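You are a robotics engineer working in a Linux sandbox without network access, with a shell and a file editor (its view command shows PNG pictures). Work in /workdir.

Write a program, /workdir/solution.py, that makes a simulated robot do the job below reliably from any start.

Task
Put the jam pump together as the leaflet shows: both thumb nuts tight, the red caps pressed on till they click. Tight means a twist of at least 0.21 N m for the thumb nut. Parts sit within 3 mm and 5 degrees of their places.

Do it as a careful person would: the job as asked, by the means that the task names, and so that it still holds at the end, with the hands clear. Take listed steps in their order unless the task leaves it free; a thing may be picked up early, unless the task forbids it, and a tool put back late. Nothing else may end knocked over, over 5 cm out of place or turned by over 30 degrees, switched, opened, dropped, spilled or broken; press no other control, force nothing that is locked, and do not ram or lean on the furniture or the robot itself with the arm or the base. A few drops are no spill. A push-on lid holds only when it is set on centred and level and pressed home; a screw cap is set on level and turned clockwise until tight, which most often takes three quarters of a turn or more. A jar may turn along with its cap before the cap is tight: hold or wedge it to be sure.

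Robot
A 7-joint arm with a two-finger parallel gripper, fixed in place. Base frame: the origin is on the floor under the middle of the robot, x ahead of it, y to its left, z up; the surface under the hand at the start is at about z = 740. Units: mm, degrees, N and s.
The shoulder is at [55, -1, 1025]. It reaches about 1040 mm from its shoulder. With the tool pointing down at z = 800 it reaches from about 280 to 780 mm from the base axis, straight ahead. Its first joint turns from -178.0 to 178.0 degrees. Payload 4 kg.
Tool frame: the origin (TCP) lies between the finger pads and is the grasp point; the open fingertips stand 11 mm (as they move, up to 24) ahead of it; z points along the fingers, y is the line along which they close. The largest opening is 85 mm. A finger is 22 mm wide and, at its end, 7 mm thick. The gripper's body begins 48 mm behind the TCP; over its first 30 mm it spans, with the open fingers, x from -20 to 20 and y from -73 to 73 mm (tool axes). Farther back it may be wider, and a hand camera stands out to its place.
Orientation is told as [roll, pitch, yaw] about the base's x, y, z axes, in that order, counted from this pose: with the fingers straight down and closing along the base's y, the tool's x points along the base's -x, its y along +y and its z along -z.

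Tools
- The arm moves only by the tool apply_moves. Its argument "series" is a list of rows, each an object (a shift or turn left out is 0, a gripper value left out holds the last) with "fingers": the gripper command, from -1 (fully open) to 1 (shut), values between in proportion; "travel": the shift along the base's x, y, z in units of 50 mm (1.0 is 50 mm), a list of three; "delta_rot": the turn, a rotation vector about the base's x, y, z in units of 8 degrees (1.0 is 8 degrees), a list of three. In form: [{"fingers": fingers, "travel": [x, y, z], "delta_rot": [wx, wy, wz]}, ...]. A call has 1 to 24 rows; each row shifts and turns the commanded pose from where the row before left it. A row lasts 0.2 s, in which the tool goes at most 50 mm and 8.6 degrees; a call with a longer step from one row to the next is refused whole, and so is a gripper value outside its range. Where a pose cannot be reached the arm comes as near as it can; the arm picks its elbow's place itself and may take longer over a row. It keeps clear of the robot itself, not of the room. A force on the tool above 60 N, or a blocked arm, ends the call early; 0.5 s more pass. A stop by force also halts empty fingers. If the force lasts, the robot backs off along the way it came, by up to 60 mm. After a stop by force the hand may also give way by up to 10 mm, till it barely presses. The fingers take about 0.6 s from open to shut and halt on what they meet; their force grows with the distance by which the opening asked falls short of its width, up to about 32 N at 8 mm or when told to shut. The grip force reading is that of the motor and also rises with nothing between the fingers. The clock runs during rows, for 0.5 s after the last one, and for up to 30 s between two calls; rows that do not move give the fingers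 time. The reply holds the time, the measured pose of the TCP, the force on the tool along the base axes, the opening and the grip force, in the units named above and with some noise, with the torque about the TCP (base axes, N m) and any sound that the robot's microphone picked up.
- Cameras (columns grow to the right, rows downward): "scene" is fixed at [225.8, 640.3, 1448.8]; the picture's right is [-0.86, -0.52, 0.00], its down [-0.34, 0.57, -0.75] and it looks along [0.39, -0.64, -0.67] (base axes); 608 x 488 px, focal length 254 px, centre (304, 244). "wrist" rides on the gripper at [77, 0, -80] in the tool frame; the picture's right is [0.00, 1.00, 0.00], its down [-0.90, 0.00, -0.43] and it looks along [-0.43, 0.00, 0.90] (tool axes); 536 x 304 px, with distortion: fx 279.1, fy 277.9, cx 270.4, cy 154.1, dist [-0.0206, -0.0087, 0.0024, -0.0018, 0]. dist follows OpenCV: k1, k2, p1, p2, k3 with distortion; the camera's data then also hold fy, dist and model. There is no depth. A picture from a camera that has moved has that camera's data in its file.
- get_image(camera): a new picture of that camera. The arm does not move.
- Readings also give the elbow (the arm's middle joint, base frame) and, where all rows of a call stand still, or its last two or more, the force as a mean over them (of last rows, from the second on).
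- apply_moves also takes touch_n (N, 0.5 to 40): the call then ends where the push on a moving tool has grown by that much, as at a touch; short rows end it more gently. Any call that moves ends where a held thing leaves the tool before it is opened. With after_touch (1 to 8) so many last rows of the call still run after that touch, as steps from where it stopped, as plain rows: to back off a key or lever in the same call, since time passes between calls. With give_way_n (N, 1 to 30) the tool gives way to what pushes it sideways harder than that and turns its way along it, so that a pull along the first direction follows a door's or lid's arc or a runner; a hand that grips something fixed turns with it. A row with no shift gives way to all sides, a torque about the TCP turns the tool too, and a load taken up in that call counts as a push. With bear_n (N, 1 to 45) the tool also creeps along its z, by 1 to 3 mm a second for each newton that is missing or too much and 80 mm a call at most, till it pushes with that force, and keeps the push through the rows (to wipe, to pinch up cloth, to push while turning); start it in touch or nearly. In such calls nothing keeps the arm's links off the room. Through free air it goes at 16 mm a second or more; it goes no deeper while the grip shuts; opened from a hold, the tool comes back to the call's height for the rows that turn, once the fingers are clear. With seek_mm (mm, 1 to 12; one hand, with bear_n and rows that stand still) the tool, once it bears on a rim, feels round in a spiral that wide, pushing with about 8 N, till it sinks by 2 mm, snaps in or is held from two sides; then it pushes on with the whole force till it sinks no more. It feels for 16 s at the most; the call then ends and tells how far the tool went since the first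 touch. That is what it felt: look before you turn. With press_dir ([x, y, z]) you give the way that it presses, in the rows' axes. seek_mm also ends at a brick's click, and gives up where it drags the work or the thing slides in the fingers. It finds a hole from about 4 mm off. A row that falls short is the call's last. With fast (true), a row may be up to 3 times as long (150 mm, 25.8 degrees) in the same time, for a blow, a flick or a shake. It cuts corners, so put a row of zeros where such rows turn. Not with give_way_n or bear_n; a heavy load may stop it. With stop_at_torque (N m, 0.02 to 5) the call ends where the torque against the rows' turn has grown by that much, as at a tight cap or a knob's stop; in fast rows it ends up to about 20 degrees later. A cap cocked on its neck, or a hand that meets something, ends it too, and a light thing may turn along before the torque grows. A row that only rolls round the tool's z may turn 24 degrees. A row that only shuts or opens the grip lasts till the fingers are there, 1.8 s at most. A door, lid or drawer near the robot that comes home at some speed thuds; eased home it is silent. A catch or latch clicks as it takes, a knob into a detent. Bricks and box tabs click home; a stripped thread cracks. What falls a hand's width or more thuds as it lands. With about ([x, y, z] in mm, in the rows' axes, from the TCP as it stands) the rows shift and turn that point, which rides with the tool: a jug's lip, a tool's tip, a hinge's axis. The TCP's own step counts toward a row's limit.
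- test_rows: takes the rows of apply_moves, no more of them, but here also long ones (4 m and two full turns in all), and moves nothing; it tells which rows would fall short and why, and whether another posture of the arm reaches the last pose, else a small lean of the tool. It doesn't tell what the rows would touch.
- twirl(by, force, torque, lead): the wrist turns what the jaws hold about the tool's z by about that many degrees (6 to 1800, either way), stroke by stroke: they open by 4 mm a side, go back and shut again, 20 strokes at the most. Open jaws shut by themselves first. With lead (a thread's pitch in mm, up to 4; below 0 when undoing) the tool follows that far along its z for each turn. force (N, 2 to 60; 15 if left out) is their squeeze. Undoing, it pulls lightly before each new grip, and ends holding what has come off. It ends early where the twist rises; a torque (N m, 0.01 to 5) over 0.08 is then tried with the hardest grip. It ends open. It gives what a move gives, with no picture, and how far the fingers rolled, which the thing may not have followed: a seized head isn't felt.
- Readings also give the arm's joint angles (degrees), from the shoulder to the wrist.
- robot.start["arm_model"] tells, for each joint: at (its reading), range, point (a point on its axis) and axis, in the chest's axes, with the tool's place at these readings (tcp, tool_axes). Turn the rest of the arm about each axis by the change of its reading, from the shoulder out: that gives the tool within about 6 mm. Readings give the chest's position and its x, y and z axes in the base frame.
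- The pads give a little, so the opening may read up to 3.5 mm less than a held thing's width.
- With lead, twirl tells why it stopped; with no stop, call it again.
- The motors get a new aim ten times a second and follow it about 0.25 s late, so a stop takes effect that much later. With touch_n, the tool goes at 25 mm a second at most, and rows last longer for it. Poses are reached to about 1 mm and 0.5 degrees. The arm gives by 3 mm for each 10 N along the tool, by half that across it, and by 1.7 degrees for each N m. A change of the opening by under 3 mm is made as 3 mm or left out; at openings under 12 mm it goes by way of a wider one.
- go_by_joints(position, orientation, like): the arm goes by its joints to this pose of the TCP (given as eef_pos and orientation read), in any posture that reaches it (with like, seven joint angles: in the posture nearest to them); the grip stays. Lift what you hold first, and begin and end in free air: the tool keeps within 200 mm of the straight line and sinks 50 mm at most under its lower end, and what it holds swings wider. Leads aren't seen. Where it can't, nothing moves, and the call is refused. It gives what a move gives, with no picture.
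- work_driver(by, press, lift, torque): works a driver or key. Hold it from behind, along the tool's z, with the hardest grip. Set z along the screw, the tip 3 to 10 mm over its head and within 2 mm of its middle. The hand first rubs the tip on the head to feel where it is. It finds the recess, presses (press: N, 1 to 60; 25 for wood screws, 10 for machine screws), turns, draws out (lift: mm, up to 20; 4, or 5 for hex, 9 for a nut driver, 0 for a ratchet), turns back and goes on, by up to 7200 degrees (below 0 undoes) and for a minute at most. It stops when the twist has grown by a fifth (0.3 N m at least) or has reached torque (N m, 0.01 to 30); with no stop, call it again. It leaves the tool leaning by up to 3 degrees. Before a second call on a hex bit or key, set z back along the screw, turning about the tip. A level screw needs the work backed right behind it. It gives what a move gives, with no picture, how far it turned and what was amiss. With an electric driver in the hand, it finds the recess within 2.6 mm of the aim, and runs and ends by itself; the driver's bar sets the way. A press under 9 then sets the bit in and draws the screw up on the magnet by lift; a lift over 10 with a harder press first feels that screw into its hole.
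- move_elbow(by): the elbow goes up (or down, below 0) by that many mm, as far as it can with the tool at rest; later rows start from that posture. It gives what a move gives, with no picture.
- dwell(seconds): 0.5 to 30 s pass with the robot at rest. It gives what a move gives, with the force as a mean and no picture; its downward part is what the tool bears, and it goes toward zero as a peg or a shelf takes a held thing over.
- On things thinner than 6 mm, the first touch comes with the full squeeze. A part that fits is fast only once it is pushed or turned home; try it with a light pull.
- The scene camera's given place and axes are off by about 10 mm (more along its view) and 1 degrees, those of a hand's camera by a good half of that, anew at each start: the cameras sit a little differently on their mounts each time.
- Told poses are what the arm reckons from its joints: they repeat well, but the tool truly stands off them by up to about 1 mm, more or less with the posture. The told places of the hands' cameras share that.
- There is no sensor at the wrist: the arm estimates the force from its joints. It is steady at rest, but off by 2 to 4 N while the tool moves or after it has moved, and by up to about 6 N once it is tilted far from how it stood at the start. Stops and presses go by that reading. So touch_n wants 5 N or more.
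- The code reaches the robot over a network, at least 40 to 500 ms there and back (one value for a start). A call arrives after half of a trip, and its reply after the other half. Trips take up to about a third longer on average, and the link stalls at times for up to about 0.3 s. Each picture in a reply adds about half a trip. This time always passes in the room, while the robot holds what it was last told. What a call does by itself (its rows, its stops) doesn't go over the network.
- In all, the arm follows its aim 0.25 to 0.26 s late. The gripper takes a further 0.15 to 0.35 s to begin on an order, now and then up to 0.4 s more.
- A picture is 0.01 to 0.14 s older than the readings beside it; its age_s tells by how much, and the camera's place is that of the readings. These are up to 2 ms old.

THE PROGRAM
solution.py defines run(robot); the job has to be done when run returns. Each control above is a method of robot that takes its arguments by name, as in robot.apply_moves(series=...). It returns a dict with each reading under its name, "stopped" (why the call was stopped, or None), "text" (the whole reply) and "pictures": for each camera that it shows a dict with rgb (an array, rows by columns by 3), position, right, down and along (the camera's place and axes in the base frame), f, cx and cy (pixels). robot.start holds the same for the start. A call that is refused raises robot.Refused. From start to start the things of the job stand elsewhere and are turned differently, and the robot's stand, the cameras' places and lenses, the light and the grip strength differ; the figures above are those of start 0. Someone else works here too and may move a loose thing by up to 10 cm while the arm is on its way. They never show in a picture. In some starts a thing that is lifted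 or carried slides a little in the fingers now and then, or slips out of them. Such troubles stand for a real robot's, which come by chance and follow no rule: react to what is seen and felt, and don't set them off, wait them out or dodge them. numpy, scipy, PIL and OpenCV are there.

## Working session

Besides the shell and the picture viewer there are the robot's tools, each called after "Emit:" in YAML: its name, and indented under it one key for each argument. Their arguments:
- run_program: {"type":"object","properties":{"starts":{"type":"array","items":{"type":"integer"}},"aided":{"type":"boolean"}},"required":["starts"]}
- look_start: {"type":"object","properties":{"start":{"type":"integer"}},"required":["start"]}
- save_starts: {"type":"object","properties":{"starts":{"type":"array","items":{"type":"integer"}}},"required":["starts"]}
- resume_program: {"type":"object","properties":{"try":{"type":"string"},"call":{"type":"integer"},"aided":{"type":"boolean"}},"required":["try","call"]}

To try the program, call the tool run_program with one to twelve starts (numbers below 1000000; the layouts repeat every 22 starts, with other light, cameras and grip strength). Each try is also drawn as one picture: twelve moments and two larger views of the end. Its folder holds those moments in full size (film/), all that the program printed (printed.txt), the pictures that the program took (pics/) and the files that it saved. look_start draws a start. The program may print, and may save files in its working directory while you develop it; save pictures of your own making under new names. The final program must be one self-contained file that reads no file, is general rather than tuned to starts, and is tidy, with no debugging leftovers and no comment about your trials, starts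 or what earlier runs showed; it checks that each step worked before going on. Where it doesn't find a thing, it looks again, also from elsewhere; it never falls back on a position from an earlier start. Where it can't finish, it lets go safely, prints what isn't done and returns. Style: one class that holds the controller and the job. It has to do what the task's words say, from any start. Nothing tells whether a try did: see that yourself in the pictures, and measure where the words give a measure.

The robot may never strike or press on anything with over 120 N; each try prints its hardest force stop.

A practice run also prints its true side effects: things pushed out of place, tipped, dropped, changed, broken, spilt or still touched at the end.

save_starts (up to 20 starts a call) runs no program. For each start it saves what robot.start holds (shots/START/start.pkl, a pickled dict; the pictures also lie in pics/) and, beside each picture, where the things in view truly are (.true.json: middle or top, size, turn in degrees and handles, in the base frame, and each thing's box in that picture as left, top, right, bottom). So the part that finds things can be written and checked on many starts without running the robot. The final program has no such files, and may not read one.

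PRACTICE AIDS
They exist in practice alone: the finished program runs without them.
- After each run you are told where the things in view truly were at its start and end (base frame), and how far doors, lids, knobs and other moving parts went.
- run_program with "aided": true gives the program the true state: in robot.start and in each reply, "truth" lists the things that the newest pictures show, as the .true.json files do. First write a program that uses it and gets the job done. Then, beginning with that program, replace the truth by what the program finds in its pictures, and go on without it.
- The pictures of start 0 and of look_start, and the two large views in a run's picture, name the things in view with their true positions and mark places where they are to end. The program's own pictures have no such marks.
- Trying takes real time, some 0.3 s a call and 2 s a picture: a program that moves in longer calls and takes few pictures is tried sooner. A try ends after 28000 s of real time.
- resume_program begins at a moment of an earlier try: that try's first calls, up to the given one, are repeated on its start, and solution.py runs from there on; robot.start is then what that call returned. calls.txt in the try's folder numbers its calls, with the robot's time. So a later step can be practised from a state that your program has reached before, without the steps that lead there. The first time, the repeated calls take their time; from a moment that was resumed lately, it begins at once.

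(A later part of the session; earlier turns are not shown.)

```bash
cd /workdir && cat dev/build.sh dev/j_full.py dev/ps.sh dev/pg.sh dev/ed.py dev/brief.sh dev/ev.sh; ls dev
```

```text
#!/bin/bash
cd /workdir
if [ -z "$1" ]; then cat src/*.py > solution.py; else cat src/*.py dev/harness.py dev/$1.py > solution.py; fi
python3 -m py_compile solution.py && wc -l solution.py
def fmt(t): return f"{t.kind[:7]} {middle_of(t)} ax{angle(t.T[:3,2],Z):.1f} h{heading(t.T[:3,0]):.1f} q{t.quality:.2f}{'L' if t.level else 'f'}"
class Job(Dev):
    MAXCALLS=1500; MAXSIM=2600; MAXREAL=3000
    truth=None
    def look(s):
        v=super().look(); return v
    def command(s,c,**k):
        r=super().command(c,**k)
        if c=='get_image': s.truth=r.get('truth')
        return r
    def tr(s,p):
        L=[t for t in s.truth or [] if t['name']==p.kind]
        if not L: return ''
        t=min(L,key=lambda t:norm(t['centre']-middle_of(p))); return f" ERR {middle_of(p)-t['centre']} tilt {t['tilt']} yaw {t['yaw']}"
    def survey(s):
        super().survey(); s.log('SURVEY table',s.table,'mount',(inv(s.told_mount)@s.mount)[:3,3])
        for t in s.things: s.log('  T',fmt(t))
    def inspect(s,p):
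        r=super().inspect(p); s.log('INSPECT',r,fmt(p),s.tr(p)); return r
    def search(s,kind,*a,**k):
        r=super().search(kind,*a,**k); s.log('  search',' | '.join(fmt(p) for p in r[:4])); return r
    def plan(s,p,*a):
        t=time.time(); r=super().plan(p,*a)
        s.log('PLAN',p.kind,f'{time.time()-t:.0f}s',r and f'cost {r.cost:.1f} grip {r.grip[:3,3]} pitch {rotvec(FINGERS_DOWN@r.grip[:3,:3].T)[1]:.0f} drop {r.drop} span {r.span:.0f} q {s.posture(r.grasp[None])[0][0].round()}'); return r
    def sighted(s,p):
        try: r=super().sighted(p)
        except RuntimeError: s.log('SEEN no',s.tr(p)); raise
        s.log('SEEN',r,s.tr(p)); return r
    def feel(s,*a):
        r=super().feel(*a); s.log('FEEL',round(r,2)); return r
    def measure_grip(s,p,v,**k):
        g=p.grip.copy(); super().measure_grip(p,v,**k)
        s.log('GRIP',3*(k['down']>0),'d',p.grip[:3,3]-g[:3,3],'rot',rotvec(p.grip[:3,:3]@g[:3,:3].T),'q',support(p,[evidence(v,p.kind,[],s.table)]),s.tr(p))
    def advance(s,sh,**k):
        r=super().advance(sh,**k)
        if r>1.5: s.log('LEFT',round(r,1),'of',round(norm(sh),1))
        return r
    def check(s,p,slot):
        try: super().check(p,slot)
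        finally: s.log('CHECK',fmt(p),to_local(slot,p.T[:3,3]),s.tr(p))
    def attempt(s,step,slot):
        s.log('ATTEMPT',step.kind)
        try: return super().attempt(step,slot)
        except RuntimeError as e: s.log('TROUBLE',e); raise
    def screw(s,nut,deg):
        r=super().screw(nut,deg)
        if s.truth is not None:
            T=s.command('get_image',camera='wrist').get('truth') or []
        else: T=[]
        s.log('SCREW',round(deg),r,[(t['name'][:5],t['centre'][2],t['yaw'],t['tilt']) for t in T if t['name'] in('thumb nut','clamp plate') and t['centre'][2]>800]); return r
    def press(s,cap):
        try: super().press(cap)
        finally: s.log('PRESS',s.clicked)
    def ease(s,g,**k):
        r=super().ease(g,**k)
        if r>1.5: s.log('LEFT ease',round(r,1))
        return r
    def wiggle(s,w,mm):
        z=s.tool[2,3]; super().wiggle(w,mm); s.log('WIGGLE' if mm!=2.2 else 'ledge',round(mm,1),'at',round(bottom_of(new_thing(s.held.kind,s.tool@s.held.grip))-s.table,1),'sank',round(z-s.tool[2,3],1))
    def drag_out(s,p):
        s.log('DRAG',fmt(p)); super().drag_out(p)
    def lower(s,p,step,drop):
        r=super().lower(p,step,drop)
        if not r: s.log('TROUBLE not lowered')
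        return r
#!/bin/bash
export OMP_NUM_THREADS=1 OPENBLAS_NUM_THREADS=1
cd /workdir; python3 dev/slide.py "$1" 0/2 "${2:-pass}" > /tmp/o0 2>&1 & python3 dev/slide.py "$1" 1/2 "${2:-pass}" > /tmp/o1 2>&1; wait
cat /tmp/o0 /tmp/o1 | sort | awk 'NF!=8{print;next} {n++; t+=$8; s+=$5; if($5>1.2||$6*$6>6||$7>1.5){b++; print}} END{print b+0"/"n" bad; mean lateral",s/n,"time",t/n}'
#!/bin/bash
export OMP_NUM_THREADS=1 OPENBLAS_NUM_THREADS=1
cd /workdir; python3 dev/grip.py "$1" 0/2 "${2:-pass}" > /tmp/o0 2>&1 & python3 dev/grip.py "$1" 1/2 "${2:-pass}" > /tmp/o1 2>&1; wait
cat /tmp/o0 /tmp/o1 | sort -k3,3 -k1,2 | awk 'function b(x,y,z,t){return (x*x+y*y>3.2||z*z>4||t*t>7)} NF!=11{print;next} {n[$3]++; a=b($4,$5,$6,$7); c=b($8,$9,$10,$11); A[$3]+=a; C[$3]+=c; if(a||c) print $0,(c?(a?"STILL":"WORSE"):"fixed")} END{for(k in n) printf "%s %d/%d->%d; ",k,n[k],A[k],C[k]; print ""}'
def sub(f,a,b,n=1):
    f='/workdir/src/'+f if '/' not in f else f
    s=open(f).read(); assert s.count(a)>=1,(f,a); assert n==0 or s.count(a)==n,(f,a,s.count(a)); open(f,'w').write(s.replace(a,b))
def redef(f,name,new):
    import re
    f='/workdir/src/'+f; s=open(f).read(); m=re.search(r'^( *)def '+name+r'\(',s,re.M); ind=m[1]
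    e=re.search(r'\n\n+(?= {0,%d}\S)'%len(ind),s[m.start():]); end=m.start()+e.start() if e else len(s.rstrip('\n'))
    if new.strip(): s=s[:m.start()]+new.strip('\n')+s[end:]
    else: s=s[:m.start()]+s[end:].lstrip('\n')
    open(f,'w').write(s)
#!/bin/bash
# brief.sh run [pattern]
/workdir/dev/ev.sh $1 "${2:-ATTEMPT|SEEK|AGAIN|WIGGLE|LEFT ease|TROUBLE|DRAG|INSPECT False|DROPPED}" 100 | sed 's/^\[\([0-9]*\) [0-9]*s p[0-9]*\]/\1/; s/ATTEMPT/@/; s/AGAIN/@/; s/DROPPED/@DROP/; s/LEFT ease/L/; s/WIGGLE \(...\)[0-9]* at/W\1/; s/sank /s/; s/INSPECT False \([a-z]*\).*/NOT \1/' | tr '\n' ' ' | sed 's/ \([0-9]*\) @/\n\1/g' | grep -E ' L |W[0-9]|TROUBLE|DRAG|SEEK|NOT|DROP' | cut -c1-700; echo
#!/bin/bash
# ev.sh run [pattern]
grep -v '\]   \. \|\]   T \|  search' /workdir/runs/$1/log.txt | grep -E "${2:-.}" | sed 's/  */ /g; s/\[ /[/g' | cut -c1-${3:-150}
base.py
brief.sh
build.sh
cal0.py
cal1.py
cal2.py
cal5.pkl
chk.py
e1.py
e2.py
e3.py
ed.py
ev.sh
fake.py
grip.py
harness.py
hist.py
insp.py
j_exp1.py
j_exp2.py
j_exp3.py
j_full.py
j_mech.py
j_nut.py
j_nut2.py
j_survey.py
lib0.py
list.py
list.txt
mc.py
mont.py
off.py
par.sh
pg.sh
pi.sh
ps.sh
s.sh
sel.sh
show.py
slide.py
tri.py
true.pkl
v.png
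v2.png
w_a.png
w_b.png
```

```bash
cd /workdir && for r in runs/022_* runs/023_*; do n=$(basename $r); echo -n "$n: "; grep -E 'CHECK (piston|cylinde|seat)' $r/log.txt | sed -E 's/.*CHECK (.).*q(.*)[Lf] \[ *([-0-9.]+) +([-0-9.]+) .*/\1(\3,\4)/' | tr '\n' ' '; echo " NL=$(grep -c 'not lowered' $r/log.txt)"; done
```

```text
022_start100: s(0.41,0.26) c(-0.26,0.43) c(-1.38,0.12) c(0.53,0.66) p(0.3,0.49) p(-1.67,0.41) p(0.93,0.79)  NL=0
022_start101: s(0.09,0.39) c(0.42,0.48) c(-0.79,0.8) c(-0.36,0.9) p(0.32,1.15) p(-1.08,0.65) p(-0.43,1.08)  NL=0
022_start102: s(-0.55,0.16) c(-0.23,1.34) c(0.27,0.29) c(-0.19,-0.18) p(-0.55,1.72) p(0.3,1.11) p(-0.17,0.01)  NL=0
022_start103: s(0.11,0.47) c(-0.04,1.25) c(0.1,1.11) c(1.26,0.69) p(0.03,1.55) p(0.15,1.52) p(1.84,0.84)  NL=0
022_start104: s(-0.07,0.09) c(-0.57,-0.14) c(-0.11,-0.05) c(-0.02,0.33) p(-1.06,0.11) p(-0.2,0.59) p(0.04,0.65)  NL=0
022_start105: s(-0.,0.15) c(-0.01,1.15) c(-1.3,-0.6) c(-0.22,0.13) p(0.12,2.2) p(-0.84,-0.) p(-0.01,0.66)  NL=1
022_start106: s(-0.65,0.04) c(-0.32,0.11) c(-0.26,-0.64) c(-0.5,0.83) p(0.22,0.52) p(-0.12,-0.68) p(-0.43,0.46)  NL=0
022_start107: s(-0.36,0.58) c(-1.96,0.85) c(-1.07,0.81) c(-0.43,0.8) p(-2.33,1.71) p(-1.06,1.05) p(-0.25,1.7)  NL=2
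022_start108: s(-0.22,0.56) c(-0.34,1.79) c(-0.2,0.81) c(0.5,0.9) p(0.08,1.88) p(0.51,0.75) p(0.97,0.4)  NL=0
022_start109: s(-0.29,0.33) c(-0.99,0.44) c(-0.1,0.68) c(-0.21,0.52) p(-1.13,0.67) p(0.17,0.97) p(0.15,0.78)  NL=0
022_start110: s(0.16,-0.43) c(0.56,-0.18) c(0.72,0.86) c(0.04,-0.29) p(0.71,-0.14) p(1.28,1.1) p(-0.09,0.73)  NL=0
022_start111: s(-0.21,0.46) c(-0.38,0.22) c(0.8,0.1) c(0.23,-0.19) p(-0.06,0.31) p(1.13,0.44) p(0.18,0.64)  NL=0
023_start112: s(0.59,0.45) c(0.87,1.37) c(0.72,1.44) c(1.21,1.23) p(1.13,2.13) p(1.25,1.64) p(1.42,1.43)  NL=4
023_start113: s(0.22,0.78)  NL=0
023_start114: s(-0.38,0.23) c(0.37,0.44) c(-0.54,1.38) c(0.63,0.74) p(0.27,-0.42) p(-0.29,1.38) p(-0.27,1.47)  NL=0
023_start115: s(0.05,0.59) c(-1.16,0.06) c(-1.39,0.54) c(-0.02,1.23) p(-1.06,-0.14) p(-1.5,0.47) p(0.18,1.1)  NL=0
023_start116: s(0.14,-0.33) c(0.17,0.82) c(-0.53,0.42) c(0.22,0.75) p(0.14,1.62) p(-1.04,1.49) p(0.03,1.55)  NL=2
023_start117: s(0.11,0.45) c(-0.19,0.65) c(-1.07,0.88) c(-0.35,0.15) p(-0.02,0.73) p(-1.51,1.26) p(-0.22,0.9)  NL=1
023_start118: s(-0.02,0.2) c(0.41,0.08) c(0.19,0.25) c(0.9,1.54) p(1.07,0.69) p(0.7,0.63) p(2.07,2.07)  NL=0
023_start119: s(0.52,0.29) c(0.96,0.34) c(0.4,0.17) c(0.5,-0.01) p(0.31,0.65) p(-0.28,0.17) p(-0.06,0.49)  NL=0
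023_start120: s(-0.35,0.63) c(1.04,0.16) c(0.26,1.59) c(0.33,1.16) p(1.25,0.23) p(0.39,1.61) p(0.26,1.59) p(0.38,0.85)  NL=6
023_start121: s(-0.9,0.1) c(-2.33,-0.8) c(-0.32,0.12) c(0.34,0.9) p(-1.5,-0.27) p(-1.13,0.01) p(-0.48,0.68)  NL=3
023_start132: s(0.17,0.61) c(0.6,0.37) c(-0.02,0.67) c(-0.05,0.45) p(1.03,0.69) p(0.37,0.63) p(-0.08,1.01)  NL=0
023_start133: s(0.45,0.17) c(-0.28,0.7) c(-0.04,0.3) c(-0.32,0.45) p(-0.38,0.94) p(-0.2,0.25) p(0.07,0.77)  NL=0
```

```bash
cd /workdir && for n in 022_start105 022_start107 023_start112 023_start116; do echo == $n; dev/ev.sh $n 'ATTEMPT|ledge|WIGGLE|TROUBLE|LEFT ease|GRIP 3|PLAN' 120 | awk '/ATTEMPT clamp/{p=1} /ATTEMPT thumb/{p=0} p' | sed 's/^\[\([0-9]*\) [0-9]*s p\([0-9]*\)\]/\1/' | tr '\n' ';' | cut -c1-2200; echo; done
```

```text
== 022_start105
255 ATTEMPT clamp plate;259 PLAN clamp plate 0s cost 1.7 grip [-0. 0. 18.24] pitch 0 drop 1 span 48 q [-9. 76. -0. 23. 0. 81. -77.];268 GRIP 3 d [-0. -0.03 -0.1 ] rot [-0. -0.28 0. ] q [0.13] ;273 LEFT ease 2.2;274 ledge 2.2 at 146.7 sank 1.8;276 GRIP 3 d [-0.4 0.15 -0.18] rot [0. -4.97 -0. ] q [0.11] ;276 TROUBLE not lowered;277 LEFT ease 1.5;280 GRIP 3 d [0.02 0.03 0.1 ] rot [0. -0.4 -0. ] q [0.13] ;284 ledge 2.2 at 146.1 sank 0.9;286 GRIP 3 d [-0.6 0.01 0.12] rot [-0. 0.21 0. ] q [0.07] ;288 ledge 2.2 at 136.6 sank 0.7;290 GRIP 3 d [0.12 -0.03 0.27] rot [0. 0.26 -0. ] q [0.06] ;292 ledge 2.2 at 125.2 sank 0.0;294 WIGGLE 2.4 at 123.8 sank 1.5;296 GRIP 3 d [0.72 0.03 -0.28] rot [-0. -0.15 0. ] q [0.07] ;

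== 022_start107
276 ATTEMPT clamp plate;280 PLAN clamp plate 0s cost 3.5 grip [-0. 0.26 18.24] pitch 0 drop 1 span 48 q [-56. 76. -0. 22. -1. 79. -79;289 GRIP 3 d [-0.11 -0.02 0.21] rot [0. -0.2 -0. ] q [0.15] ;292 ledge 2.2 at 146.6 sank 2.0;294 GRIP 3 d [-0.35 -0.01 -0.19] rot [0. -5.57 -0. ] q [0.11] ;294 TROUBLE not lowered;298 GRIP 3 d [-0.01 -0.04 -0.03] rot [-0. -0.17 0. ] q [0.13] ;303 LEFT ease 2.3;304 ledge 2.2 at 149.0 sank 0.1;305 LEFT ease 3.9;306 GRIP 3 d [-0.04 0.05 0.06] rot [0. -0.04 0. ] q [0.1] ;308 WIGGLE 2.4 at 147.7 sank 0.0;310 WIGGLE 3.6 at 147.1 sank 0.1;311 LEFT ease 2.7;312 ledge 2.2 at 147.6 sank 0.1;314 WIGGLE 2.4 at 147.1 sank 0.1;316 WIGGLE 3.6 at 147.8 sank 0.1;317 LEFT ease 14.2;318 GRIP 3 d [-0.16 0.13 -0.92] rot [-0. -4.05 0. ] q [0.11] ;318 TROUBLE not lowered;322 GRIP 3 d [0.06 -0.02 -0.12] rot [0. -0.01 -0. ] q [0.14] ;325 ledge 2.2 at 145.3 sank 0.4;327 GRIP 3 d [0.07 0.03 0.23] rot [0. 0.21 0. ] q [0.18] ;329 ledge 2.2 at 136.6 sank 0.4;331 GRIP 3 d [0.06 -0.02 -0.22] rot [0. -0.32 -0. ] q [0.15] ;332 LEFT ease 1.6;333 ledge 2.2 at 125.6 sank 0.1;335 WIGGLE 2.4 at 123.5 sank 1.9;337 GRIP 3 d [-0.01 0.04 0.07] rot [-0. 0.28 0. ] q [0.12] ;

== 023_start112
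273 ATTEMPT clamp plate;277 PLAN clamp plate 0s cost 1.1 grip [-0. 0. 18.24] pitch 0 drop 1 span 48 q [1. 72. 0. 31. -0. 77. -96.];287 GRIP 3 d [-0.09 -0.08 0.19] rot [0. -0.41 0. ] q [0.19] ;290 LEFT ease 2.0;291 ledge 2.2 at 148.3 sank 0.1;293 GRIP 3 d [-0.12 -0.03 0.04] rot [0. -3.01 0. ] q [0.14] ;293 TROUBLE not lowered;294 LEFT ease 4.4;297 GRIP 3 d [-0.05 -0. 0.01] rot [-0. 0.03 -0. ] q [0.17] ;302 LEFT ease 2.5;303 ledge 2.2 at 147.8 sank 0.2;305 GRIP 3 d [-0.24 -0. -0.15] rot [0. -2.44 0. ] q [0.12] ;305 TROUBLE not lowered;306 LEFT ease 4.1;309 GRIP 3 d [0. -0.02 0.13] rot [0. -0.01 0. ] q [0.17] ;312 LEFT ease 1.8;313 ledge 2.2 at 149.2 sank 0.0;314 LEFT ease 3.8;315 GRIP 3 d [-0.04 -0. -0.08] rot [0. -0.02 -0. ] q [0.16] ;317 WIGGLE 2.4 at 149.2 sank 0.1;319 ledge 2.2 at 137.4 sank 1.2;321 GRIP 3 d [0.34 -0.01 -0.03] rot [-0. 5.86 -0. ] q [0.1] ;321 TROUBLE not lowered;325 GRIP 3 d [-0.01 0.01 -0.14] rot [0. -0.2 -0. ] q [0.2] ;330 WIGGLE 2.4 at 169.0 sank 0.9;331 LEFT ease 2.7;332 ledge 2.2 at 148.8 sank 0.3;333 LEFT ease 3.7;334 GRIP 3 d [-0.04 0.01 -0.02] rot [0. -1.03 0. ] q [0.17] ;336 WIGGLE 2.4 at 148.0 sank 0.0;338 WIGGLE 3.6 at 148.1 sank 0.1;339 LEFT ease 4.5;340 ledge 2.2 at 148.3 sank 0.3;342 WIGGLE 2.4 at 147.7 sank 0.4;344 WIGGLE 3.6 at 147.3 sank 0.0;345 LEFT ease 15.0;346 GRIP 3 d [0.02 -0.01 -0.05] rot [0. 0.33 -0. ] q [0.18] ;346 TROUBLE not lowered;348 TROUBLE the part does not go in;350 GRIP 3 d [-2.03 -0.06 -0.27] rot [0. 0.56 -0. ] q [0.02] ;357 ATTEMPT clamp plate;361 PLAN clamp plate 0s cost 6.1 grip [-0. 0. 24.74] pitch 0 drop 1 span 48 q [-51. 44. -0. 99. 0. 37. -89.];370 GRIP 3 d [-0.14 -0.06 0.17] rot [-0. -0.24 -0. ] q [0.26] ;376 ledge 2.2 at 145.9 sank 0.9;378 GRIP 3 d [-0.05 -0. -0.02] rot [-0. -0.1 0. ] q [0.17] ;380 ledge 2.2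 at 137.4 sank 0.5;382 GRIP 3 d [0.07 0.01 0.22] rot [0. 0.14 0. ] q [0.17] ;384 ledge 2.2 at 122.9 sank 1.2;386 GRIP 3 d [0.08 -0.01 0.04] rot [-0. -0.1 -0. ] q [0.1] ;

== 023_start116
267 ATTEMPT clamp plate;271 PLAN clamp plate 0s cost 1.6 grip [-0. 0. 18.24] pitch 0 drop 1 span 48 q [-39. 75. -0. 24. 0. 81. 83.];281 GRIP 3 d [0.1 -0.03 -0.46] rot [-0. -0.27 0. ] q [0.15] ;284 LEFT ease 2.1;285 ledge 2.2 at 149.4 sank 0.1;286 LEFT ease 3.8;287 GRIP 3 d [0.04 0.01 0.15] rot [0. 0.23 -0. ] q [0.14] ;288 LEFT ease 3.9;289 ledge 2.2 at 148.9 sank 0.0;291 WIGGLE 2.4 at 148.0 sank 0.4;292 LEFT ease 1.8;293 GRIP 3 d [-0.03 -0.08 -0.31] rot [-0. -3.26 0. ] q [0.11] ;293 TROUBLE not lowered;297 GRIP 3 d [0.03 -0.05 -0.04] rot [-0. 0.3 0. ] q [0.16] ;299 LEFT ease 2.9;300 ledge 2.2 at 149.3 sank 0.1;301 LEFT ease 4.0;302 GRIP 3 d [0.11 0.03 -0.01] rot [-0. -0.08 0. ] q [0.13] ;304 WIGGLE 2.4 at 147.3 sank 0.4;306 ledge 2.2 at 140.6 sank 1.1;308 WIGGLE 2.4 at 138.3 sank 1.0;309 LEFT ease 3.3;310 GRIP 3 d [0.06 0.12 0.11] rot [-0. 2.63 -0. ] q [0.06] ;310 TROUBLE not lowered;311 LEFT ease 2.8;314 GRIP 3 d [-0.03 -0.03 -0.26] rot [-0. -0.09 0. ] q [0.16] ;319 ledge 2.2 at 146.4 sank 0.2;321 GRIP 3 d [0.03 0. 0.08] rot [0. 0.05 0. ] q [0.1] ;323 ledge 2.2 at 136.8 sank 0.2;325 GRIP 3 d [0.03 -0.03 0.13] rot [-0. 0.16 0. ] q [0.06] ;326 LEFT ease 2.3;327 ledge 2.2 at 122.0 sank 3.6;329 GRIP 3 d [0.03 -0.02 -0.01] rot [0. -0.27 0. ] q [0.06] ;
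```

```bash
cd /workdir && dev/brief.sh 023_start121; dev/brief.sh 023_start117; cat dev/harness.py; cat dev/slide.py
```

```text
644 rod cap 661 W2.4 169.4 s0.1 662 L 5.3 662 TROUBLE not lowered 663 L 5.1 672 W2.4 169.1 s0.1 673 L 5.1 673 TROUBLE not lowered 674 L 5.1 683 W2.4 169.4 s0.2 684 L 4.9 684 TROUBLE not lowered 685 L 5.3 

393 thumb nut 407 L 1.6 415 W2.4 139.1 s0.0 416 L 4.5 416 TROUBLE not lowered 417 L 3.6 426 W2.4 138.8 s0.3 428 W3.6 136.9 s1.3
735 yoke bar 741 TROUBLE the part is no longer where it was



# ======== dev harness
import pickle, time, signal, os, traceback
np.set_printoptions(suppress=True, precision=2, linewidth=200)
import copyreg; copyreg.pickle(Prism, lambda p:(tuple,(tuple(p),)))
class Watchdog(BaseException): pass
class Dev(JamPumpJob):
    MAXCALLS=1500; MAXSIM=2200; MAXREAL=2400; VERB=False
    def __init__(s,robot):
        s.ncall=0; s.npic=0; s.t0=time.time(); s.sim0=robot.start['t']; s.treal={}
        s.logf=open('log.txt','w')
        super().__init__(robot)
        pickle.dump(robot.start,open('start.pkl','wb'))
    def log(s,*a):
        print(f'[{s.ncall} {s.reply["t"]:.0f}s p{s.npic}]',*a,file=s.logf,flush=True)
    def command(s,control,**k):
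        s.ncall+=1
        if s.ncall>s.MAXCALLS or s.reply['t']-s.sim0>s.MAXSIM or time.time()-s.t0>s.MAXREAL: raise Watchdog()
        t=time.time(); r=super().command(control,**k); s.treal[control]=s.treal.get(control,0)+time.time()-t
        if control=='get_image':
            P=r['pictures'][k['camera']]
            pickle.dump(dict(P,p=s.tool[:3,3].copy(),R=s.tool[:3,:3].copy(),gap=s.gap,truth=r.get('truth'),call=s.ncall,reply={a:b for a,b in s.reply.items() if a not in('pictures','truth')},
               state={a:b for a,b in vars(s).items() if a in('things','held','station','body','rack','mount','told_mount','table','balance','aim','opening')}),open(f'p{s.npic:03d}.pkl','wb')); s.npic+=1
            s.log('  . pic')
        else:
            ex={a:b for a,b in r.items() if a not in('t','eef_pos','orientation','force','ft_torque','finger_gap','gripper_force','stopped','text','pictures','truth','elbow','chest position','chest axes','arm_model','joint angles','mean force',"joints allow a turn about the tool's z of")}
            s.log('  .',control[:5],len(k.get('series',[])),{a:b for a,b in k.items() if a not in('series','position','orientation','like')} or '',r['eef_pos'],r['orientation'],'F',s.force,'T',r['ft_torque'],'gap',r['finger_gap'],r['gripper_force'],'q3',r['joint angles'][2],'q7',r['joint angles'][6],str(ex).replace("the force on the tool changed by as much as was asked; the commanded pose now lies on the row's line, as far along as the tool got",'TOUCH') if ex else '')
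        return r
def alarm(*a): raise Watchdog()
def run(robot):
    job=Job(robot)
    try:
        signal.signal(signal.SIGALRM,alarm); signal.alarm(job.MAXREAL+30)
    except Exception as e: print('no alarm',e)
    try: job.run()
    except Watchdog: print('WATCHDOG')
    except Exception: job.log(traceback.format_exc()); print(traceback.format_exc()[-150:])
    print('real',round(time.time()-job.t0),'cpu',round(time.process_time()),'pics',job.npic,{a:round(b) for a,b in job.treal.items()},time.strftime('%H:%M:%S',time.gmtime(job.t0)))
# synthetic slides: kind k/n code
exec(open('/workdir/dev/off.py').read())
kind=sys.argv[1]; k,n=map(int,sys.argv[2].split('/')); exec(sys.argv[3]); c=0
for run in sorted(r.split('/')[-1] for r in glob.glob('/workdir/runs/02[023]_*')+glob.glob('/workdir/runs/019_*')):
    j=None; cur=''
    for l in open(rundir(run)+'/log.txt'):
        if 'ATTEMPT' in l: cur=l.split('ATTEMPT ')[1].strip()
        m=re.match(r'\[\d+ \d+s p(\d+)\] GRIP 3 d \[(.*?)\] rot \[(.*?)\]',l)
        if not m or cur!=kind: continue
        d,r=(np.array(m[i].split(),float) for i in (2,3))
        if norm(d)>2.5 or norm(r)>1: continue
        c+=1
        if c%n!=k: continue
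        j=j or job_for(run); i=int(m[1])-1
        v=getview(j,i,True); p=j.held
        if p.kind!=kind: continue
        p.shape=SHAPES[kind]
        true=j.tool@nudged(p.grip,np.r_[d,np.radians(r)])
        rng=np.random.default_rng(c); s=rng.uniform(0,0.22*p.height); a=rng.choice([0,0,1,-1])*rng.uniform(1,5)*(p.span>100)
        piv=j.pad_point()
        p.T=pose(piv,turn(j.tool[:3,1],a))@pose(-piv)@shifted(true,Z*s); p.grip=inv(j.tool)@p.T; p.slid=0
        j.look=lambda:v; t=time.time(); j.look_at_grip(p); del j.look
        e=p.T[:3,3]-true[:3,3]
        print(run,i,round(s),round(a),*np.round([norm(e[:2]),e[2],angle(p.T[:3,2],true[:3,2]),time.time()-t],1),flush=True)
```

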